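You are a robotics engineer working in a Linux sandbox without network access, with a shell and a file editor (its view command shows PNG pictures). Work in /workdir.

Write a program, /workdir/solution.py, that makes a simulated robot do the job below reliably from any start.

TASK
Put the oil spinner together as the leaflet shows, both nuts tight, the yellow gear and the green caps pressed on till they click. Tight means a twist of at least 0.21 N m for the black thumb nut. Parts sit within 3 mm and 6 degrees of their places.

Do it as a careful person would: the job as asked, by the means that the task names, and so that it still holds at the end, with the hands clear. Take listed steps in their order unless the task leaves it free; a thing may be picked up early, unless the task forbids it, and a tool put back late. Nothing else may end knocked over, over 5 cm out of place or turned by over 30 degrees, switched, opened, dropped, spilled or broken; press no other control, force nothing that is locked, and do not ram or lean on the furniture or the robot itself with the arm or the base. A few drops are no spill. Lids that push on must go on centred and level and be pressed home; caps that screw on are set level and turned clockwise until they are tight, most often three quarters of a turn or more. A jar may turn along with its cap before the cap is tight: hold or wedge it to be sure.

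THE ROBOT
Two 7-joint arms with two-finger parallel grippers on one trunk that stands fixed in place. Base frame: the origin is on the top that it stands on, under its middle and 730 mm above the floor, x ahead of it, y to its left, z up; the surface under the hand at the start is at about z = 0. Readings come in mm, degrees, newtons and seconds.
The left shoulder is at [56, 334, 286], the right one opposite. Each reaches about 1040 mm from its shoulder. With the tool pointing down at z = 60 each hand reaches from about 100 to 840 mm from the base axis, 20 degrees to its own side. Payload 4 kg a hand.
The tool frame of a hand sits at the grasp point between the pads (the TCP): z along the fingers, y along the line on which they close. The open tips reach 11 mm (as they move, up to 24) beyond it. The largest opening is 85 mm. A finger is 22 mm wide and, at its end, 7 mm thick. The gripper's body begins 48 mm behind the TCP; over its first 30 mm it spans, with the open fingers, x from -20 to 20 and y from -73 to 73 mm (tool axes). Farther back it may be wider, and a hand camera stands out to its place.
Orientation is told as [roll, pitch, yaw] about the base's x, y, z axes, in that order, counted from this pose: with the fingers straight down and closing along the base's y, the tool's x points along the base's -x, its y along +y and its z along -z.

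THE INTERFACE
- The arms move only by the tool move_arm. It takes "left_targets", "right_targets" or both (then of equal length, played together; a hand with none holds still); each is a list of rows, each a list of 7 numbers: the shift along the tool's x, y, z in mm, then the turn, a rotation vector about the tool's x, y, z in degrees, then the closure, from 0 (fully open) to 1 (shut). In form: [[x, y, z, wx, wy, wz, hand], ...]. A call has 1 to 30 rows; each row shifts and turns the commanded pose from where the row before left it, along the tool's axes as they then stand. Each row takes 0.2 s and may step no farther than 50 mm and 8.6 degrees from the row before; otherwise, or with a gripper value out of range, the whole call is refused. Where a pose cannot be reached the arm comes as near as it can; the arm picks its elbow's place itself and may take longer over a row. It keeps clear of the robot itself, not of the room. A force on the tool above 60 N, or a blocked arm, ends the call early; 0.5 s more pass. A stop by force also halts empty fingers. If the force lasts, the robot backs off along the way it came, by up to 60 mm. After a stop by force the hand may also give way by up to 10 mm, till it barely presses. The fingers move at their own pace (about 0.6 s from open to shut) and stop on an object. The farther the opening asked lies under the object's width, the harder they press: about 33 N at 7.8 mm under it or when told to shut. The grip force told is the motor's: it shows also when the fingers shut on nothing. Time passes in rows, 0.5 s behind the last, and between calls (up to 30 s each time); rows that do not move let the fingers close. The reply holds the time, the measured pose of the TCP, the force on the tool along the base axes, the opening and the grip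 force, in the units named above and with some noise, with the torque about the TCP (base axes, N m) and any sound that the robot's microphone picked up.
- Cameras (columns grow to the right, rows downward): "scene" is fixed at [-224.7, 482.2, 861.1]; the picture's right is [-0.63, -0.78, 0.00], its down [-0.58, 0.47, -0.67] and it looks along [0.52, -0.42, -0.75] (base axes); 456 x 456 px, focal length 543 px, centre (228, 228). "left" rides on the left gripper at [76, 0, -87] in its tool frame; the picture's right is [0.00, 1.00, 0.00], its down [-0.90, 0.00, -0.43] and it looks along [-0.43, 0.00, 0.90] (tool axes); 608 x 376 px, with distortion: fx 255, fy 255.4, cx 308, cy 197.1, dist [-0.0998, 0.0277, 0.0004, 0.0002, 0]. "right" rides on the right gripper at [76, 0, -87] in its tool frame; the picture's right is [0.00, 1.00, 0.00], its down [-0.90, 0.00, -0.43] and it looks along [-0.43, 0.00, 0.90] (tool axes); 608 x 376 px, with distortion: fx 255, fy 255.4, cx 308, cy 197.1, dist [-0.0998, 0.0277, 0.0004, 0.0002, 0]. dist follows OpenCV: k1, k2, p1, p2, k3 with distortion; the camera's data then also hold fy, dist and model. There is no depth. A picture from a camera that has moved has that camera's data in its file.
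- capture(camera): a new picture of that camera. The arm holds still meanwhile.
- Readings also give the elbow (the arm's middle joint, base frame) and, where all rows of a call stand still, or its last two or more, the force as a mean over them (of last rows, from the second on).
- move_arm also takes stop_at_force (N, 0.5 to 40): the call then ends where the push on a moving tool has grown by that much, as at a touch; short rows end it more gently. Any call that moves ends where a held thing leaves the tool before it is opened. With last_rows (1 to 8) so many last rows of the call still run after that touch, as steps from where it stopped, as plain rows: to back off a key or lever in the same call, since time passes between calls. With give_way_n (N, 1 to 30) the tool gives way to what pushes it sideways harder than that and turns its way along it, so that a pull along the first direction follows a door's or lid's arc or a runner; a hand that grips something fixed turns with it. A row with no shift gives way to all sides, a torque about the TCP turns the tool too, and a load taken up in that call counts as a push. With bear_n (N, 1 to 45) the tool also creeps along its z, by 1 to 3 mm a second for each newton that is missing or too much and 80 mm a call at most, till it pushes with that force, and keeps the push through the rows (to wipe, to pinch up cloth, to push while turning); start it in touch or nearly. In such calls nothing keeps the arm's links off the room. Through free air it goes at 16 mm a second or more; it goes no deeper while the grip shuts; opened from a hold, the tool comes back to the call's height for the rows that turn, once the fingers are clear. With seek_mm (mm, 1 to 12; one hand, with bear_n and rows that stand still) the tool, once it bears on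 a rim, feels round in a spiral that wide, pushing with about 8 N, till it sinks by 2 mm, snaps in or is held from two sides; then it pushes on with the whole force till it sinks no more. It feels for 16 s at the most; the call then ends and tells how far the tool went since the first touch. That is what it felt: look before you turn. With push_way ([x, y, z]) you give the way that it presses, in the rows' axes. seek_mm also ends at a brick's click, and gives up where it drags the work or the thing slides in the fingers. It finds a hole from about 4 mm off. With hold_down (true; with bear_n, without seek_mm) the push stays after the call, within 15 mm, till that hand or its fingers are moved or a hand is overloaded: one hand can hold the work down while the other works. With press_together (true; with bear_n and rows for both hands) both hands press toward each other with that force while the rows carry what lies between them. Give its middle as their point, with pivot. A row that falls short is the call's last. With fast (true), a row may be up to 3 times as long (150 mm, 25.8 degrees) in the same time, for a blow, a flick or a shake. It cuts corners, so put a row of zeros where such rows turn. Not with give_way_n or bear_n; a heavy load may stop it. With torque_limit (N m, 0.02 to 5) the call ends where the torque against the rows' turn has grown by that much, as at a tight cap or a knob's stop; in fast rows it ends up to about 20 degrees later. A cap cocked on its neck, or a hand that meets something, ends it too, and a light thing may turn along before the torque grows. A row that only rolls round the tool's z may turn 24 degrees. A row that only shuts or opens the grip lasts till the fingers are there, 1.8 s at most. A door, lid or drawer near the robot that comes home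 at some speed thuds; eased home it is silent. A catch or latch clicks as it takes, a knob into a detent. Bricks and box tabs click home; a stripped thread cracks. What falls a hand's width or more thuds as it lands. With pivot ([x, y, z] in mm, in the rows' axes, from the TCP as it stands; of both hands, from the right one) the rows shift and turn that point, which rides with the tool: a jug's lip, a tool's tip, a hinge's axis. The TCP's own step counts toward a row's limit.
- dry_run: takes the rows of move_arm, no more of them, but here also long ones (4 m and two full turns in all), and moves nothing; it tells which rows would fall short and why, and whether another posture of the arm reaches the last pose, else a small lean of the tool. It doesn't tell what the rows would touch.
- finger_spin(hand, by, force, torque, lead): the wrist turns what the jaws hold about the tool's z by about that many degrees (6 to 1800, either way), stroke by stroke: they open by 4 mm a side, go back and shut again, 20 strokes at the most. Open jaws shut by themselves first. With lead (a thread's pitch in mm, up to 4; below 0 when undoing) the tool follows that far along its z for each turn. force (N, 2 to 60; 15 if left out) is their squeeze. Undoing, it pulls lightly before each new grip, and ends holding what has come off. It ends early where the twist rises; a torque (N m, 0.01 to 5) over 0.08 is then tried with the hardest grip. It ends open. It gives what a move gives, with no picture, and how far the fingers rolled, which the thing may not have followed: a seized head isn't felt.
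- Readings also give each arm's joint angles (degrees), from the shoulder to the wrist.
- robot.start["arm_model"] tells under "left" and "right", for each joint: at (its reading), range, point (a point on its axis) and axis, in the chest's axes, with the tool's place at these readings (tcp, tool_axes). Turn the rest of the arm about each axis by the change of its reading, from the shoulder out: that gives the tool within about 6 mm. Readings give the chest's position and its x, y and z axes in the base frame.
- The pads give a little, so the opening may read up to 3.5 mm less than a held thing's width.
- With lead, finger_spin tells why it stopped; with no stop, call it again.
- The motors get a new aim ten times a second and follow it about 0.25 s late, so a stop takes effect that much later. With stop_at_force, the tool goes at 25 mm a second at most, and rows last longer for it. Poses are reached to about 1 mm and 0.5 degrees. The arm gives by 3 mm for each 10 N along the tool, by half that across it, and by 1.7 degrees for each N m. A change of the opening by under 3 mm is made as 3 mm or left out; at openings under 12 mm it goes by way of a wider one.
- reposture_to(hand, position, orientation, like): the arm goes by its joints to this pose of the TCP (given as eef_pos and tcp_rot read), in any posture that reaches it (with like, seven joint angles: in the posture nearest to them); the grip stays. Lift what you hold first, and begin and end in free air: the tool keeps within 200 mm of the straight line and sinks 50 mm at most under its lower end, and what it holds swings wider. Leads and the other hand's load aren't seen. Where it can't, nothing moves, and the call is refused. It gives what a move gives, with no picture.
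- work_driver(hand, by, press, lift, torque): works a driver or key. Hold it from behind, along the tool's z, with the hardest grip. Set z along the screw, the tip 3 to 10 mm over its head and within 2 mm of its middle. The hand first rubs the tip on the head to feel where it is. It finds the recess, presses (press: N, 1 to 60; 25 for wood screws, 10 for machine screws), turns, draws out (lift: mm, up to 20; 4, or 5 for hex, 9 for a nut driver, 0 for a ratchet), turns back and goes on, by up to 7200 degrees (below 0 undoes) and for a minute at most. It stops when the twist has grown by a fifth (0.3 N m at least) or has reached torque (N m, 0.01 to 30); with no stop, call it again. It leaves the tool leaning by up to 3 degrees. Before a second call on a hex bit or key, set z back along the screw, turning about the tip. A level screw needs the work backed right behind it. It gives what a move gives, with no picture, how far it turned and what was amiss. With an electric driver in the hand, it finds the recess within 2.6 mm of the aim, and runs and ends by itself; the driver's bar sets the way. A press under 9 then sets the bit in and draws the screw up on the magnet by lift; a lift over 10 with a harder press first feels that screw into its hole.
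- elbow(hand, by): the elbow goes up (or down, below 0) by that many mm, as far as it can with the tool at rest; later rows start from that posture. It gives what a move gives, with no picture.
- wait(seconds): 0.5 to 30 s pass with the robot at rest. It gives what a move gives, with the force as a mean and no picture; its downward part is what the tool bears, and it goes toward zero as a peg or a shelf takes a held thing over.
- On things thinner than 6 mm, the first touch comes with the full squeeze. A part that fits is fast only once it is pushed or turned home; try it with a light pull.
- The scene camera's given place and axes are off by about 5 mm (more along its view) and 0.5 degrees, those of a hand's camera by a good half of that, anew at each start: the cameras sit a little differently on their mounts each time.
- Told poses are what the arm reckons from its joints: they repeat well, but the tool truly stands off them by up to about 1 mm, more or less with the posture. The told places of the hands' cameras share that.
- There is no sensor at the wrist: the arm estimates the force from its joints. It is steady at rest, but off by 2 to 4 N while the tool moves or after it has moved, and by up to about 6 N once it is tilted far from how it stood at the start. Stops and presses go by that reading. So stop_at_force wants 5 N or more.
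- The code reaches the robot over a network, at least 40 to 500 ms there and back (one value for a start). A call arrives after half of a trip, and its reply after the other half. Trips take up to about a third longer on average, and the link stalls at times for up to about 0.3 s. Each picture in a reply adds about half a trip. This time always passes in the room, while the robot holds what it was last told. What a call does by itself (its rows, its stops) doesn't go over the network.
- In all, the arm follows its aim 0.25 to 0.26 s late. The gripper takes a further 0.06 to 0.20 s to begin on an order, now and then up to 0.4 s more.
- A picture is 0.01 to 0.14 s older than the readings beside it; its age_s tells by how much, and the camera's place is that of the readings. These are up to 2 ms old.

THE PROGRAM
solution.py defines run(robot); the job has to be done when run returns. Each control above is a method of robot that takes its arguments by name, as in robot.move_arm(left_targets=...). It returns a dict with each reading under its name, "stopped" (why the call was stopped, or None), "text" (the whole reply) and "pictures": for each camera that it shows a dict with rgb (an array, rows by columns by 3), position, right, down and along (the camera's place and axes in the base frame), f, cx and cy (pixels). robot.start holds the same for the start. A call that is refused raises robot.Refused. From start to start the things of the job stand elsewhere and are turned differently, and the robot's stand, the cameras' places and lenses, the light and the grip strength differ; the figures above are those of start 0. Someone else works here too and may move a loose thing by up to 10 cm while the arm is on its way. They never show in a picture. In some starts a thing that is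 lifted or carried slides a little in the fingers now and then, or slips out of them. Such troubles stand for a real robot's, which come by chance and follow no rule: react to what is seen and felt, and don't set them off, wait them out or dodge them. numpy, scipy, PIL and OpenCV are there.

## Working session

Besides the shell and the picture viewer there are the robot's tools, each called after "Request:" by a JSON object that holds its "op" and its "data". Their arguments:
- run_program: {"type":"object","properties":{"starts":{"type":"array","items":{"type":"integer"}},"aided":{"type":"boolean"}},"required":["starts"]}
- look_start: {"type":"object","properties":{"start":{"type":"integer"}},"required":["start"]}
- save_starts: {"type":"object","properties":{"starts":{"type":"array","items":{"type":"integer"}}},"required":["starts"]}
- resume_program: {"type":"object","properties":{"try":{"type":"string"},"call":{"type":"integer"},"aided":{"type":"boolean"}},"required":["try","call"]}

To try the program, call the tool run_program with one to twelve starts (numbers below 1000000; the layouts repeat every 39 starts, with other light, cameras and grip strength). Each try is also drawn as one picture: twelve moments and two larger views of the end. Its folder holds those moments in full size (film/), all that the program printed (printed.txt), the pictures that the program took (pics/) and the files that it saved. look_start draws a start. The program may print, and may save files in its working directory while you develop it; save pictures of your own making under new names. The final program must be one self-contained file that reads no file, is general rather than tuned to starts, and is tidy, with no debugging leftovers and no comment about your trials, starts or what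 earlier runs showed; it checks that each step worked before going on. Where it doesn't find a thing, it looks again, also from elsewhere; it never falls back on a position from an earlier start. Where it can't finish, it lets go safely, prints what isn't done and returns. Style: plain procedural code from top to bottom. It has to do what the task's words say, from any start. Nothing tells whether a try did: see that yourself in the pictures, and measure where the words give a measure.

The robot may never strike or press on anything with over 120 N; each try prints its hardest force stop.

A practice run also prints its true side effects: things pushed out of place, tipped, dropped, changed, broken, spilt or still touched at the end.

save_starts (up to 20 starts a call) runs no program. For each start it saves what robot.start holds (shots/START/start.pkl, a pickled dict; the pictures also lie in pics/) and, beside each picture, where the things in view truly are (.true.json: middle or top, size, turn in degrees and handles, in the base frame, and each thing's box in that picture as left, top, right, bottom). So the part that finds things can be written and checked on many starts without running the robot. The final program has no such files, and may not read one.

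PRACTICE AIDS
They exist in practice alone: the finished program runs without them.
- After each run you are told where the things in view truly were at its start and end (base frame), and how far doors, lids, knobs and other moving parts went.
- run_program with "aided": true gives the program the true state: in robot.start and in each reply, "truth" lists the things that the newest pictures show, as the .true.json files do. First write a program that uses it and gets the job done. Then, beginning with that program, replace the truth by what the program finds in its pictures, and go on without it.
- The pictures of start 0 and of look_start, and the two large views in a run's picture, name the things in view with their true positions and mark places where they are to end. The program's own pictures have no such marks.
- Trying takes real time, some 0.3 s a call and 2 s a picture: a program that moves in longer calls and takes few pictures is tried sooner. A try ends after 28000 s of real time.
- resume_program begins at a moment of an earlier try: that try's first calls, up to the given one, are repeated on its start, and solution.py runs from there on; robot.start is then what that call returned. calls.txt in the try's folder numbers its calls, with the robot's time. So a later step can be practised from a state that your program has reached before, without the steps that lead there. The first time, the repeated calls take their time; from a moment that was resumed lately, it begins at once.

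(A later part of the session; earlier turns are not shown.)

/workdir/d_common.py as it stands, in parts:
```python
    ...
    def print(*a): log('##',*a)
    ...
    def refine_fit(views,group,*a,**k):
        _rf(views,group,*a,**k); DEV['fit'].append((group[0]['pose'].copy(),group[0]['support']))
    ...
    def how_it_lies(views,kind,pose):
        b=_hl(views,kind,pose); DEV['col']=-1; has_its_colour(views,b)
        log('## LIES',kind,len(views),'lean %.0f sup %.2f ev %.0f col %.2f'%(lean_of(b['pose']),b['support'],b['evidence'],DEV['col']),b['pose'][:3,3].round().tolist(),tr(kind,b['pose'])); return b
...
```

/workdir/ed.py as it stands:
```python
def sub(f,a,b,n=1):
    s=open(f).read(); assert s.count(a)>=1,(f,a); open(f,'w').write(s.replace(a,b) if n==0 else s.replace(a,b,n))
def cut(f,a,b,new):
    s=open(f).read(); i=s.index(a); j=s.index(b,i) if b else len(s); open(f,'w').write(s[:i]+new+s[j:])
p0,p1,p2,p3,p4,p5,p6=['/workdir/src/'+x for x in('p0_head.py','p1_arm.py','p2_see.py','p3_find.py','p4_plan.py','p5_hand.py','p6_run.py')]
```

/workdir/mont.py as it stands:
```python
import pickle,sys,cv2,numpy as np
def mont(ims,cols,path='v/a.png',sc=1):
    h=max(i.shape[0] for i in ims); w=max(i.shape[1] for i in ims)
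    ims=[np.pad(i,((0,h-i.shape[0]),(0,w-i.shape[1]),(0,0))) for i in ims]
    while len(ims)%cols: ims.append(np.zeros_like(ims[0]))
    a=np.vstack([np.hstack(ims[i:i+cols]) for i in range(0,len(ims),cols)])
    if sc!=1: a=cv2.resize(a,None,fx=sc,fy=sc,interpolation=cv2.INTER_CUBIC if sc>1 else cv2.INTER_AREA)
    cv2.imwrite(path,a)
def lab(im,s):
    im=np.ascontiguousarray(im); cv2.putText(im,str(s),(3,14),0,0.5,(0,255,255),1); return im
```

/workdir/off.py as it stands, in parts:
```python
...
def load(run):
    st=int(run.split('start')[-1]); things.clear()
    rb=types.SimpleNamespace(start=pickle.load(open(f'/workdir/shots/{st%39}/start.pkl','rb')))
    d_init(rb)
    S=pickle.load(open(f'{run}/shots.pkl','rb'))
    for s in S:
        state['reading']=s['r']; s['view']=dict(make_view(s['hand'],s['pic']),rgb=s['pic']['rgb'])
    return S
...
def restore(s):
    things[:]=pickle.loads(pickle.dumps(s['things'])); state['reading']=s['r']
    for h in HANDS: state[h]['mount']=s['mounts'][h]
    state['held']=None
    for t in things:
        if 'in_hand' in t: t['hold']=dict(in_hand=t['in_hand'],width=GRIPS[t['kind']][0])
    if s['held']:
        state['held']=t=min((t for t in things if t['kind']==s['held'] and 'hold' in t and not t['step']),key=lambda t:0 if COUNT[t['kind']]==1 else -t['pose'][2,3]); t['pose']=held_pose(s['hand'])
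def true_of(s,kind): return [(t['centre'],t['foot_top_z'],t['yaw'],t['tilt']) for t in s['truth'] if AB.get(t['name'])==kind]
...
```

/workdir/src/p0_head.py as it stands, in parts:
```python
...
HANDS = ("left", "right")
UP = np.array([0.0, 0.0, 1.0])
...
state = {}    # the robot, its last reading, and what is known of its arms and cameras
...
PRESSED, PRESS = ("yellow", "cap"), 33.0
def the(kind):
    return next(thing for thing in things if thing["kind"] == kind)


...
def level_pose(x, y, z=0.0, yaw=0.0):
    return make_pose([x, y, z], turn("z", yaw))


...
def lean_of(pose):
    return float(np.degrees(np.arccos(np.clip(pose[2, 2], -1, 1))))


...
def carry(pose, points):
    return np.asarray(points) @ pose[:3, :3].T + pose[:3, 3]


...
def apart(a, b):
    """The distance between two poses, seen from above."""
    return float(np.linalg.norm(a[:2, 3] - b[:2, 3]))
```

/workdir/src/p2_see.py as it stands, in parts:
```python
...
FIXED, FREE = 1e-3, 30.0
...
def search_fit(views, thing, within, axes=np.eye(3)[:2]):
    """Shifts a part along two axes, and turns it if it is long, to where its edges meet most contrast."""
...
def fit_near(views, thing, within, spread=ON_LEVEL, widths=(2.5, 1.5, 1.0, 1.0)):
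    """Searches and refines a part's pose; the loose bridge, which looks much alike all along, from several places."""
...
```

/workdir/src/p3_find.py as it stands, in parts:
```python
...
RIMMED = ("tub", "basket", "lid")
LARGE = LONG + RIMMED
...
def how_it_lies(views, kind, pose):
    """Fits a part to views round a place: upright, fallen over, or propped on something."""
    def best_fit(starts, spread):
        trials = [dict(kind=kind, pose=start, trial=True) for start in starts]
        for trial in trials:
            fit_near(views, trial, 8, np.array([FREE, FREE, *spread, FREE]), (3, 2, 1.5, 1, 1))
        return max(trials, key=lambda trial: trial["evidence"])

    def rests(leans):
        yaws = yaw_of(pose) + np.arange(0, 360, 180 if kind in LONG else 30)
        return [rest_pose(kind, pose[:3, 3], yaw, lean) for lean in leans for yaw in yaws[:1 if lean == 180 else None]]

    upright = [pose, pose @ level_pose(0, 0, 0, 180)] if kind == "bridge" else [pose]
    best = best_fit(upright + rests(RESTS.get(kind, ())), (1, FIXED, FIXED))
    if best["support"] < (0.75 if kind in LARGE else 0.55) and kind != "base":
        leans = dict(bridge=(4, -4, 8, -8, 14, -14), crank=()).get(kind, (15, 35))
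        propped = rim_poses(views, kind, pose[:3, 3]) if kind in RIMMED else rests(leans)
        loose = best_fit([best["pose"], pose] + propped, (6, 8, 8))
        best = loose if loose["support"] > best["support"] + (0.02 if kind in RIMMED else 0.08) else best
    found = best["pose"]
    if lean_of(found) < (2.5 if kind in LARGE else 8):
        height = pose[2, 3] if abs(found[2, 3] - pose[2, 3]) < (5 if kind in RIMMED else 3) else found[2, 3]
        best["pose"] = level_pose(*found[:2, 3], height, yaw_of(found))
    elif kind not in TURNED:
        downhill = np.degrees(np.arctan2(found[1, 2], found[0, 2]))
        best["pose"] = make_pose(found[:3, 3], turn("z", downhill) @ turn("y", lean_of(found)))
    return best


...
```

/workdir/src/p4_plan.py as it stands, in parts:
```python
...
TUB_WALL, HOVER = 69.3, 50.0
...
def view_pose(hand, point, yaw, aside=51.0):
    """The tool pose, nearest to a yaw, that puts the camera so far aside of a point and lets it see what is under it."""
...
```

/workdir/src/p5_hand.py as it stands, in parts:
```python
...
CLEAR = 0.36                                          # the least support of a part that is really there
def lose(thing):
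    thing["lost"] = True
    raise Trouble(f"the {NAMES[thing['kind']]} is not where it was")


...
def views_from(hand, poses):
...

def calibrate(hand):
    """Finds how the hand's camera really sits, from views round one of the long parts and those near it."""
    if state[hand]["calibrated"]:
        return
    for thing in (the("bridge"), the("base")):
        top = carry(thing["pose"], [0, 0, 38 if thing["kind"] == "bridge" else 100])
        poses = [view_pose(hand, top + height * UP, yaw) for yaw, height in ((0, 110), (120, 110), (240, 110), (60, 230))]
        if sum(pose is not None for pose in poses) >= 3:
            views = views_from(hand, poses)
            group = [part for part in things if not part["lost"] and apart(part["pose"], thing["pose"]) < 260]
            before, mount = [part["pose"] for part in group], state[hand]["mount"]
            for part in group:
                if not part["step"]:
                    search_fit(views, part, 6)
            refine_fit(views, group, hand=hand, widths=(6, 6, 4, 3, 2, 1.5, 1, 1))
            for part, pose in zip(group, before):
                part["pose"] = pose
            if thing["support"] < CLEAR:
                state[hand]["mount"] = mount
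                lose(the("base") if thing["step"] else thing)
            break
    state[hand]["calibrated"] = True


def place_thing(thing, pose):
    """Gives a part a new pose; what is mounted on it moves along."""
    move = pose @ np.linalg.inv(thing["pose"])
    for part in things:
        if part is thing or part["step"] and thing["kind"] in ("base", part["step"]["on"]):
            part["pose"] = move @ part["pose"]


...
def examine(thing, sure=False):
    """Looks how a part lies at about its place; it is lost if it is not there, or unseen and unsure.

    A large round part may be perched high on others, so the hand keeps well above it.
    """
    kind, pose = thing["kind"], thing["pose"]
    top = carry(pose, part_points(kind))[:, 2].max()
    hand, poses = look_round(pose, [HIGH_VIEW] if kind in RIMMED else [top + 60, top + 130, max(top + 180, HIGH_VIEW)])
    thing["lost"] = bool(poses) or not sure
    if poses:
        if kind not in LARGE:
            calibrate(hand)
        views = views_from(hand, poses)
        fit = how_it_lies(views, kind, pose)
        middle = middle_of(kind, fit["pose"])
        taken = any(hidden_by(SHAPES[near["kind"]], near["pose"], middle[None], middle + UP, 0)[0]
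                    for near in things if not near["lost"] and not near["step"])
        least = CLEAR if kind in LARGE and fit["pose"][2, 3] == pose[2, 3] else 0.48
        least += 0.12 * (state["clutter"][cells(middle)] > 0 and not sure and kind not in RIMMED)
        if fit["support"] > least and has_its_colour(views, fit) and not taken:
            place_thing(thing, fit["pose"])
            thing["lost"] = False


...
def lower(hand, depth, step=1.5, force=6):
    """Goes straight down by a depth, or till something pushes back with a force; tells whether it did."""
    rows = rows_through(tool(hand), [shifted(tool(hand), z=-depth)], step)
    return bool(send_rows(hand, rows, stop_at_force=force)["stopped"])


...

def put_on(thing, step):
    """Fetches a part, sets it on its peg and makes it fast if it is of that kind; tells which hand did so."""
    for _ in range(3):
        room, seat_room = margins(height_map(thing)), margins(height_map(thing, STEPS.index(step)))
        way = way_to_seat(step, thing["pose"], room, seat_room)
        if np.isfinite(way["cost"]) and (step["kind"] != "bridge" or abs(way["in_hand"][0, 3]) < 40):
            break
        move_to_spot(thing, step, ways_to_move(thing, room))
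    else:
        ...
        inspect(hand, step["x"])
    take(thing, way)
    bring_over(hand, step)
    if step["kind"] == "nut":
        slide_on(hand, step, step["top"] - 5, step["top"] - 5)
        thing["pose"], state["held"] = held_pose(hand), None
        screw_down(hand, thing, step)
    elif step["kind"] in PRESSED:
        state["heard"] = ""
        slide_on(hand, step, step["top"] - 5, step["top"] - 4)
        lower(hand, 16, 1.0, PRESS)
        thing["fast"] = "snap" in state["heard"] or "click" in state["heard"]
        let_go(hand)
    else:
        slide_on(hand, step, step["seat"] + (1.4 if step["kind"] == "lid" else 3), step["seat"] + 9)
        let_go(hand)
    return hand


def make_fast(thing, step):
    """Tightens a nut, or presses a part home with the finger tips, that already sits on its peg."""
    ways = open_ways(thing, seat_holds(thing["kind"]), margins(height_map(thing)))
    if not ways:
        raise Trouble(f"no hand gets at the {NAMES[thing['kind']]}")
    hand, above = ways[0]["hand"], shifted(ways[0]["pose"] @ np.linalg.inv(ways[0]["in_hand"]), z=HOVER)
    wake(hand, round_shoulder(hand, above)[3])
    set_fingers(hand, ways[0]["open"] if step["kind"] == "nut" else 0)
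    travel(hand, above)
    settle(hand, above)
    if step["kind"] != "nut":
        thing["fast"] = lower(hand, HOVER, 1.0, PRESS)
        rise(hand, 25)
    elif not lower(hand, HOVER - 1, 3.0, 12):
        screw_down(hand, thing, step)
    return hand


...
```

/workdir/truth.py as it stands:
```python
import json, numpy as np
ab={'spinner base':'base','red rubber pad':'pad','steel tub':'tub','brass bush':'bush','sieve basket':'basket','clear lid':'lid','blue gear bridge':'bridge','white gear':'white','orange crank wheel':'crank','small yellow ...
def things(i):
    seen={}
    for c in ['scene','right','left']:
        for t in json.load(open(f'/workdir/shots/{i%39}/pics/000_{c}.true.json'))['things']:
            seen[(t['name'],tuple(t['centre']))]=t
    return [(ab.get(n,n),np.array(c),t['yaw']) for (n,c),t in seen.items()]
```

View /workdir/v/a.png

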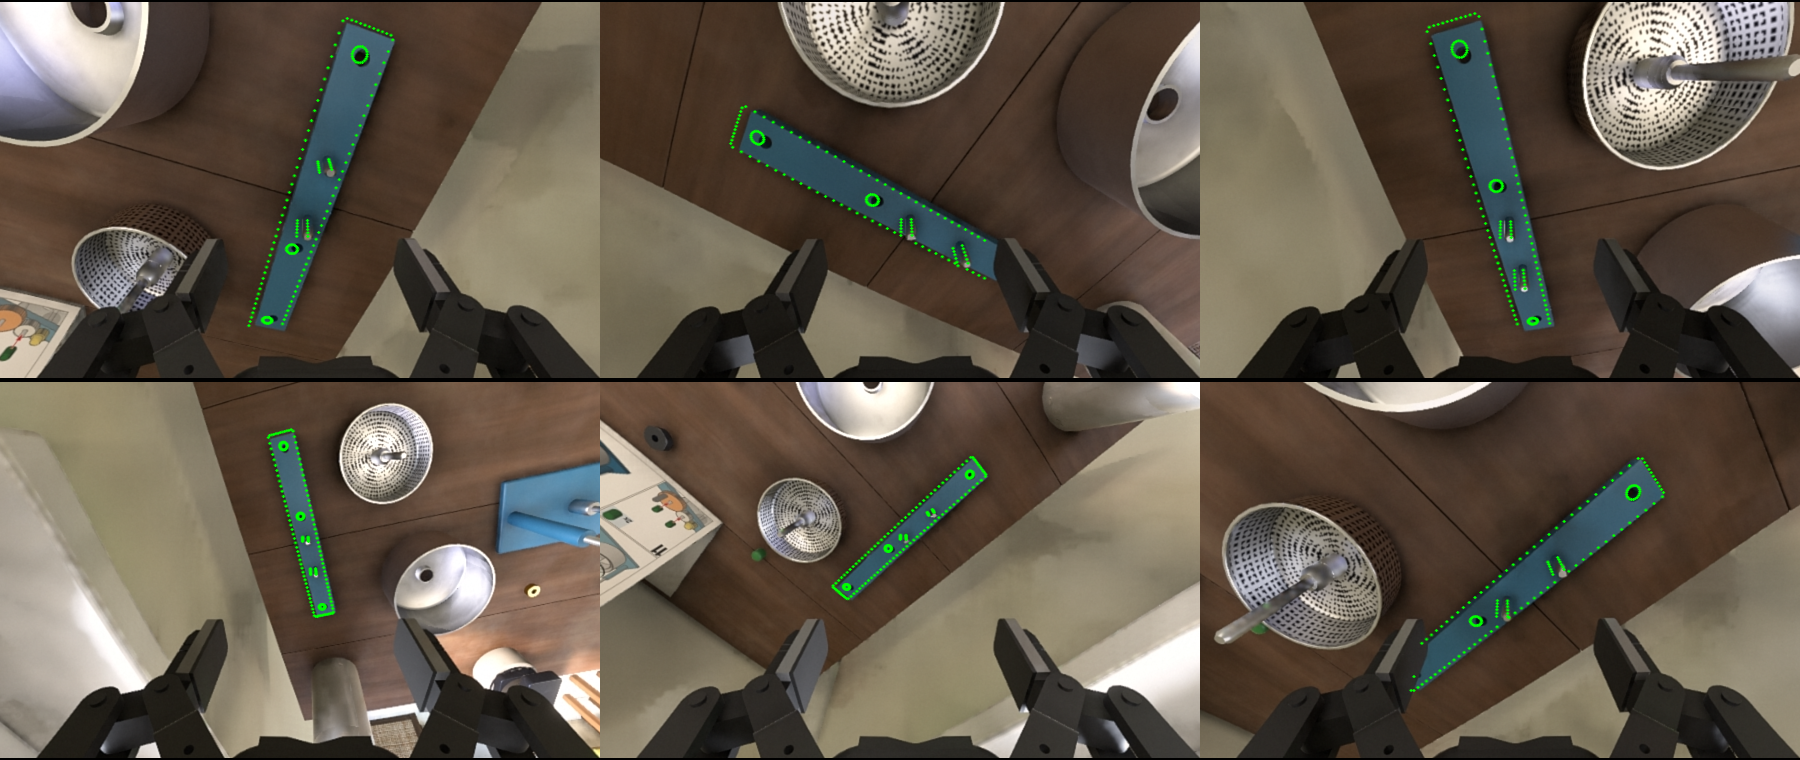

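```bash
cd /workdir; grep -c "not home" runs/0{28,3[4-7],43}*/log.txt | grep -v ":0"; grep -h -B1 -E "lower/put_on|lower/make_fast" runs/0{28,3[4-7],43}*/log.txt | grep -v "^--" | awk '/slide_on/{match($0,/z=[0-9.]+/); z=substr($0,RSTART,RLENGTH)} /put_on/{match($0,/F \[.*/); print z, substr($0,RSTART,95)}' | sed -E 's/stopped in row ([0-9]+) \((left|right) hand\)/r\1/' | sort | awk 'NR%2==0' | cut -c1-110
```

```text
runs/028_start14/log.txt:1
runs/028_start19/log.txt:1
runs/034_start32/log.txt:1
runs/035_start33/log.txt:1
runs/043_start219/log.txt:5
z=135.7 F [-7.5, 3.8, 28.5] op 21.8 41.4 z=131.4 ['heard: snap']
z=135.9 F [-0.3, -0.4, 4.5] op 22.6 26.3 z=135.9 ['the left tool went since the first touch: [-3.7, 1.1
z=135.9 F [-2.8, -0.3, 31.1] op 22.0 35.0 z=130.8 ['heard: snap']
z=135.9 F [-5.0, 0.6, 34.0] op 21.6 31.2 z=130.3 ['heard: snap']
z=136.0 F [-0.8, -3.1, 23.3] op 22.0 35.0 z=132.1 ['heard: snap']
z=136.0 F [-2.9, -8.3, 21.9] op 21.6 31.5 z=133.3 ['heard: snap']
z=136.1 F [-0.7, -2.7, 20.7] op 22.0 23.7 z=130.5 
z=136.1 F [-1.6, 3.2, 26.2] op 21.6 38.3 z=132.4 ['heard: snap']
z=136.1 F [-2.6, 4.6, 25.5] op 21.6 33.1 z=131.0 ['heard: snap']
z=136.1 F [0.4, 4.8, 16.9] op 22.5 27.3 z=131.2 ['heard: snap']
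z=136.2 F [-1.7, 1.7, 24.2] op 22.4 25.5 z=130.4 ['heard: snap']
z=136.2 F [-2.7, 5.8, 23.6] op 21.7 34.1 z=131.6 ['heard: snap']
z=136.3 F [-1.0, 3.3, 21.4] op 21.6 22.5 z=130.8 ['heard: snap']
z=136.3 F [-1.3, 3.9, 30.7] op 21.6 38.4 z=131.4 ['heard: snap']
z=136.3 F [-2.6, 4.7, 25.8] op 21.7 31.2 z=131.7 ['heard: snap']
z=136.3 F [0.1, 0.5, 3.1] op 22.0 31.2 z=136.3 ['the left tool went since the first touch: [-3.0, 3.7, 
z=136.4 F [-0.3, -0.5, 20.7] op 22.3 19.8 z=130.1 
z=136.4 F [0.2, -0.8, 2.3] op 21.9 26.6 z=136.4 ['the right tool went since the first touch: [0.9, -1.2
z=136.5 F [-3.5, -6.8, 28.0] op 21.8 43.0 z=134.6 ['heard: snap']
z=146.1 F [-6.9, -7.9, 26.7] op 15.6 17.1 z=141.4 ['heard: snap']
z=146.4 F [-4.8, 0.3, 19.0] op 15.2 27.8 z=141.9 
z=146.9 F [-1.5, 3.1, 21.1] op 16.0 19.7 z=140.9 ['heard: snap']
z=147.2 F [-3.1, 4.6, 23.3] op 16.0 26.4 z=141.1 ['heard: snap']
z=147.3 F [-2.9, -5.9, 26.6] op 15.5 23.8 z=141.7 ['heard: snap']
z=147.4 F [-0.9, 2.8, 25.0] op 15.6 18.5 z=141.3 ['heard: snap']
z=147.4 F [-3.7, 5.4, 25.8] op 15.7 35.4 z=145.0 ['heard: snap']
z=147.4 F [-4.2, 4.0, 20.2] op 15.6 20.5 z=141.7 ['heard: snap']
z=147.4 F [-6.0, 3.4, 25.0] op 15.5 17.1 z=141.2 ['heard: snap']
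z=147.5 F [-2.0, -4.2, 19.8] op 15.6 22.3 z=142.5 ['heard: snap']
z=147.5 F [-2.3, -9.0, 23.8] op 15.2 31.0 z=145.7 ['heard: snap']
z=147.5 F [-3.1, 4.9, 25.7] op 15.7 29.8 z=142.1 ['heard: snap']
z=147.5 F [-3.8, 1.5, 18.0] op 16.0 23.2 z=141.0 ['heard: snap']
z=147.5 F [-4.4, 3.6, 21.7] op 16.0 29.8 z=140.7 ['heard: snap']
z=147.5 F [-5.8, 8.4, 27.6] op 15.6 34.8 z=145.0 ['heard: snap']
z=147.6 F [-2.1, 1.4, 23.7] op 16.0 31.7 z=141.2 ['heard: snap']
z=147.6 F [-2.9, 5.5, 19.5] op 16.1 26.1 z=141.2 ['heard: snap']
z=147.6 F [-3.3, 6.0, 27.2] op 15.6 32.3 z=142.4 ['heard: snap']
z=147.6 F [-3.9, 3.3, 25.2] op 15.6 27.1 z=141.5 ['heard: snap']
z=147.6 F [-4.9, -1.0, 26.4] op 15.6 26.2 z=140.6 ['heard: snap']
z=147.7 F [-0.4, -3.3, 16.1] op 15.6 21.2 z=141.3 ['heard: snap']
z=147.7 F [-0.7, 2.4, 17.3] op 15.2 18.6 z=141.4 ['heard: snap']
z=147.7 F [-2.0, 3.5, 27.2] op 15.5 30.9 z=142.9 ['heard: snap']
z=147.7 F [-2.7, 1.4, 19.5] op 15.7 23.8 z=141.4 ['heard: snap']
z=147.7 F [-3.3, -7.8, 17.8] op 15.5 18.4 z=143.0 ['heard: snap']
z=147.8 F [-2.3, -4.7, 26.0] op 15.5 22.9 z=141.3 ['heard: snap']
z=147.8 F [-4.2, -9.9, 25.7] op 15.6 33.8 z=146.3 ['heard: snap']
z=147.8 F [-6.5, 4.5, 25.7] op 15.6 28.5 z=142.2 ['heard: snap']
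z=147.9 F [-3.7, 1.7, 16.0] op 15.1 29.4 z=141.2 ['heard: snap']
z=147.9 F [-6.3, -2.9, 20.7] op 15.2 20.5 z=140.7 ['heard: snap']
```

```bash
cd /workdir; cat > e1.py <<'EOF'
from ed import *
sub(p5,'''        thing["fast"] = lower(hand, HOVER, 1.0, PRESS)
''','''        state["heard"] = ""
        thing["fast"] = lower(hand, HOVER + 25, 1.0, PRESS) or clicked()
''')
sub(p5,'''        thing["fast"] = "snap" in state["heard"] or "click" in state["heard"]
''','''        thing["fast"] = clicked()
''')
sub(p5,'''def put_on(''','''def clicked():
    return "snap" in state["heard"] or "click" in state["heard"]


def put_on(''')
sub(p5,'''        if kind not in LARGE:
            calibrate(hand)
''','''        calibrate(hand)
''')
cut(p5,'    if state[hand]["calibrated"]:','def place_thing','''    for thing in (the("bridge"), the("base")):
        if state[hand]["calibrated"] or (the("base") if thing["step"] else thing)["lost"]:
            continue
        top = carry(thing["pose"], [0, 0, 38 if thing["kind"] == "bridge" else 100])
        poses = [view_pose(hand, top + height * UP, yaw) for yaw, height in ((0, 110), (120, 110), (240, 110), (60, 230))]
        if sum(pose is not None for pose in poses) >= 3:
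            views = views_from(hand, poses)
            group = [part for part in things if not part["lost"] and apart(part["pose"], thing["pose"]) < 260]
            before, mount = [part["pose"] for part in group], state[hand]["mount"]
            for part in group:
                if not part["step"]:
                    search_fit(views, part, 6)
            refine_fit(views, group, hand=hand, widths=(6, 6, 4, 3, 2, 1.5, 1, 1))
            for part, pose in zip(group, before):
                part["pose"] = pose
            if thing["support"] < CLEAR:
                state[hand]["mount"] = mount
                lose(the("base") if thing["step"] else thing)
            state[hand]["calibrated"] = True


''')
sub(p3,'''        best = loose if loose["support"] > best["support"] + (0.02 if kind in RIMMED else 0.08) else best''',
'''        alike = kind not in RIMMED or (lean_of(loose["pose"]) < 6 and abs(loose["pose"] - best["pose"])[:3, 3].max() < 8)
        best = loose if loose["support"] > best["support"] + (0.08 if alike else 0.02) else best''')
EOF
python3 e1.py; cat > t26.py <<'EOF'
from off import *
for run in ('runs/043_start308','runs/043_start309'):
    S=load(run); last={h:S[-1]['mounts'][h] for h in HANDS}
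    L=[s for s in S if s['tag']=='views_from' and s['things'] and abs(s['r'][s['hand']+'_eef_pos'][2]-280)<3]
    G=[]
    for s in L:
        if G and s['n']-G[-1][-1]['n']<10: G[-1].append(s)
        else: G.append([s])
    for g in G:
        for cal in (0,1):
            restore(g[0]); 
            if cal:
                for h in HANDS: state[h]['mount']=last[h]
            V=[s['view'] for s in g]; th=the('tub'); up=dict(kind='tub',pose=th['pose'],trial=True)
            t=true_of(g[0],'tub')[0]; up['pose']=level_pose(*t[0][:2]); fit_near(V,up,8,np.array([FREE,FREE,1,FIXED,FIXED,FREE]),(3,2,1.5,1,1))
            b=how_it_lies(V,'tub',th['pose'])
            print(run,g[0]['n'],g[0]['hand'],state[g[0]['hand']]['mount'].round(1),len(g),'up %.2f best %.2f lean %.0f'%(up['support'],b['support'],lean_of(b['pose'])),b['pose'][:3,3].round(),t[0],th['pose'][:3,3].round())
EOF
python3 t26.py
```

```text
runs/043_start308 165 right [ 1.2  0.9 -6.9 -0.   0.2  0.1] 3 up 0.58 best 0.62 lean 3 [186. 239.   3.] [187.0, 239.0, 37.0] [237. 296.  -0.]
runs/043_start308 165 right [ 1.2  0.9 -6.9 -0.   0.2  0.1] 3 up 0.58 best 0.62 lean 3 [186. 239.   3.] [187.0, 239.0, 37.0] [237. 296.  -0.]
runs/043_start308 203 left [-2.3 -0.9 -1.   0.1  0.1  0.1] 3 up 0.66 best 0.66 lean 0 [280. 278.   0.] [278.0, 277.0, 37.0] [276. 276.   0.]
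runs/043_start308 203 left [-2.3 -0.9 -1.   0.1  0.1  0.1] 3 up 0.66 best 0.66 lean 0 [280. 278.   0.] [278.0, 277.0, 37.0] [276. 276.   0.]
runs/043_start309 70 left [0. 0. 0. 0. 0. 0.] 4 up 0.64 best 0.64 lean 0 [215. 487.   0.] [211.0, 488.0, 37.0] [214. 488.   0.]
runs/043_start309 70 left [-1.3  1.6 -1.2  0.1 -0.2 -0.1] 4 up 0.64 best 0.64 lean 0 [215. 490.   0.] [211.0, 488.0, 37.0] [214. 488.   0.]
runs/043_start309 211 left [-1.3  1.6 -1.2  0.1 -0.2 -0.1] 2 up 0.66 best 0.63 lean 0 [217. 490.   0.] [216.0, 489.0, 37.0] [213. 485.   0.]
runs/043_start309 211 left [-1.3  1.6 -1.2  0.1 -0.2 -0.1] 2 up 0.66 best 0.63 lean 0 [217. 490.   0.] [216.0, 489.0, 37.0] [213. 485.   0.]
runs/043_start309 235 left [-1.3  1.6 -1.2  0.1 -0.2 -0.1] 3 up 0.63 best 0.63 lean 0 [110. 151.   0.] [108.0, 154.0, 37.0] [108. 156.   0.]
runs/043_start309 235 left [-1.3  1.6 -1.2  0.1 -0.2 -0.1] 3 up 0.63 best 0.63 lean 0 [110. 151.   0.] [108.0, 154.0, 37.0] [108. 156.   0.]
runs/043_start309 271 right [-0.4  2.9  6.9  0.   0.1  0. ] 3 up 0.58 best 0.59 lean 0 [107. 150.   0.] [106.0, 152.0, 37.0] [108. 156.   0.]
runs/043_start309 271 right [-0.4  2.9  6.9  0.   0.1  0. ] 3 up 0.58 best 0.59 lean 0 [107. 150.   0.] [106.0, 152.0, 37.0] [108. 156.   0.]
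```

```bash
cd /workdir; ls; wc -l src/p*.py; cat mk.sh; cat x1.py; cat rep2.sh
```

```text
__pycache__
ana.py
cam.py
col.py
d_common.py
dbg.py
det.py
dist.py
e1.py
ed.py
mk.sh
mont.py
off.py
pics
reg.py
rep.py
rep2.sh
runs
shots
sim.py
simall.sh
solution.py
src
src_old2
src_old3
src_old4
src_old5
src_old6
st.py
start0
t1.py
t10.py
t11.py
t12.py
t13.py
t14.py
t15.py
t16.py
t17.py
t18.py
t19.py
t2.py
t20.py
t21.py
t22.py
t23.py
t24.py
t25.py
t26.py
t3.py
t4.py
t5.py
t6.py
t7.py
t8.py
t9.py
tab.py
tab2.py
tab3.py
truth.py
tune.py
v
vw.py
x1.py
x2.py
x3.py
x4.py
x5.py
x6.py
x7.py
x8.py
x_lib.py
  155 src/p0_head.py
  425 src/p1_arm.py
  258 src/p2_see.py
  366 src/p3_find.py
  205 src/p4_plan.py
  444 src/p5_hand.py
  121 src/p6_run.py
 1974 total
#!/bin/sh
cd /workdir && cat src/p*.py d_common.py $1 > solution.py && python3 -m py_compile solution.py
_run=run
def run(robot):
    d_hook(); d_hook2()
    try: _run(robot)
    except Exception as e:
        import traceback; log('CRASH',traceback.format_exc()[-900:])
    finally:
        import resource; log('## rss',resource.getrusage(0).ru_maxrss//1000,'cpu',round(time.process_time())); d_dump()
#!/bin/sh
R=${1:-$(ls /workdir/runs | tail -1 | cut -c1-3)}
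for d in /workdir/runs/$R*; do echo "===== $d"; sed -E 's/np.float(32|64)//g' $d/log.txt | grep -E '^(##|CRASH|PUT)|HOME.*False' | uniq | cut -c1-150 | head -${2:-28}; done
```

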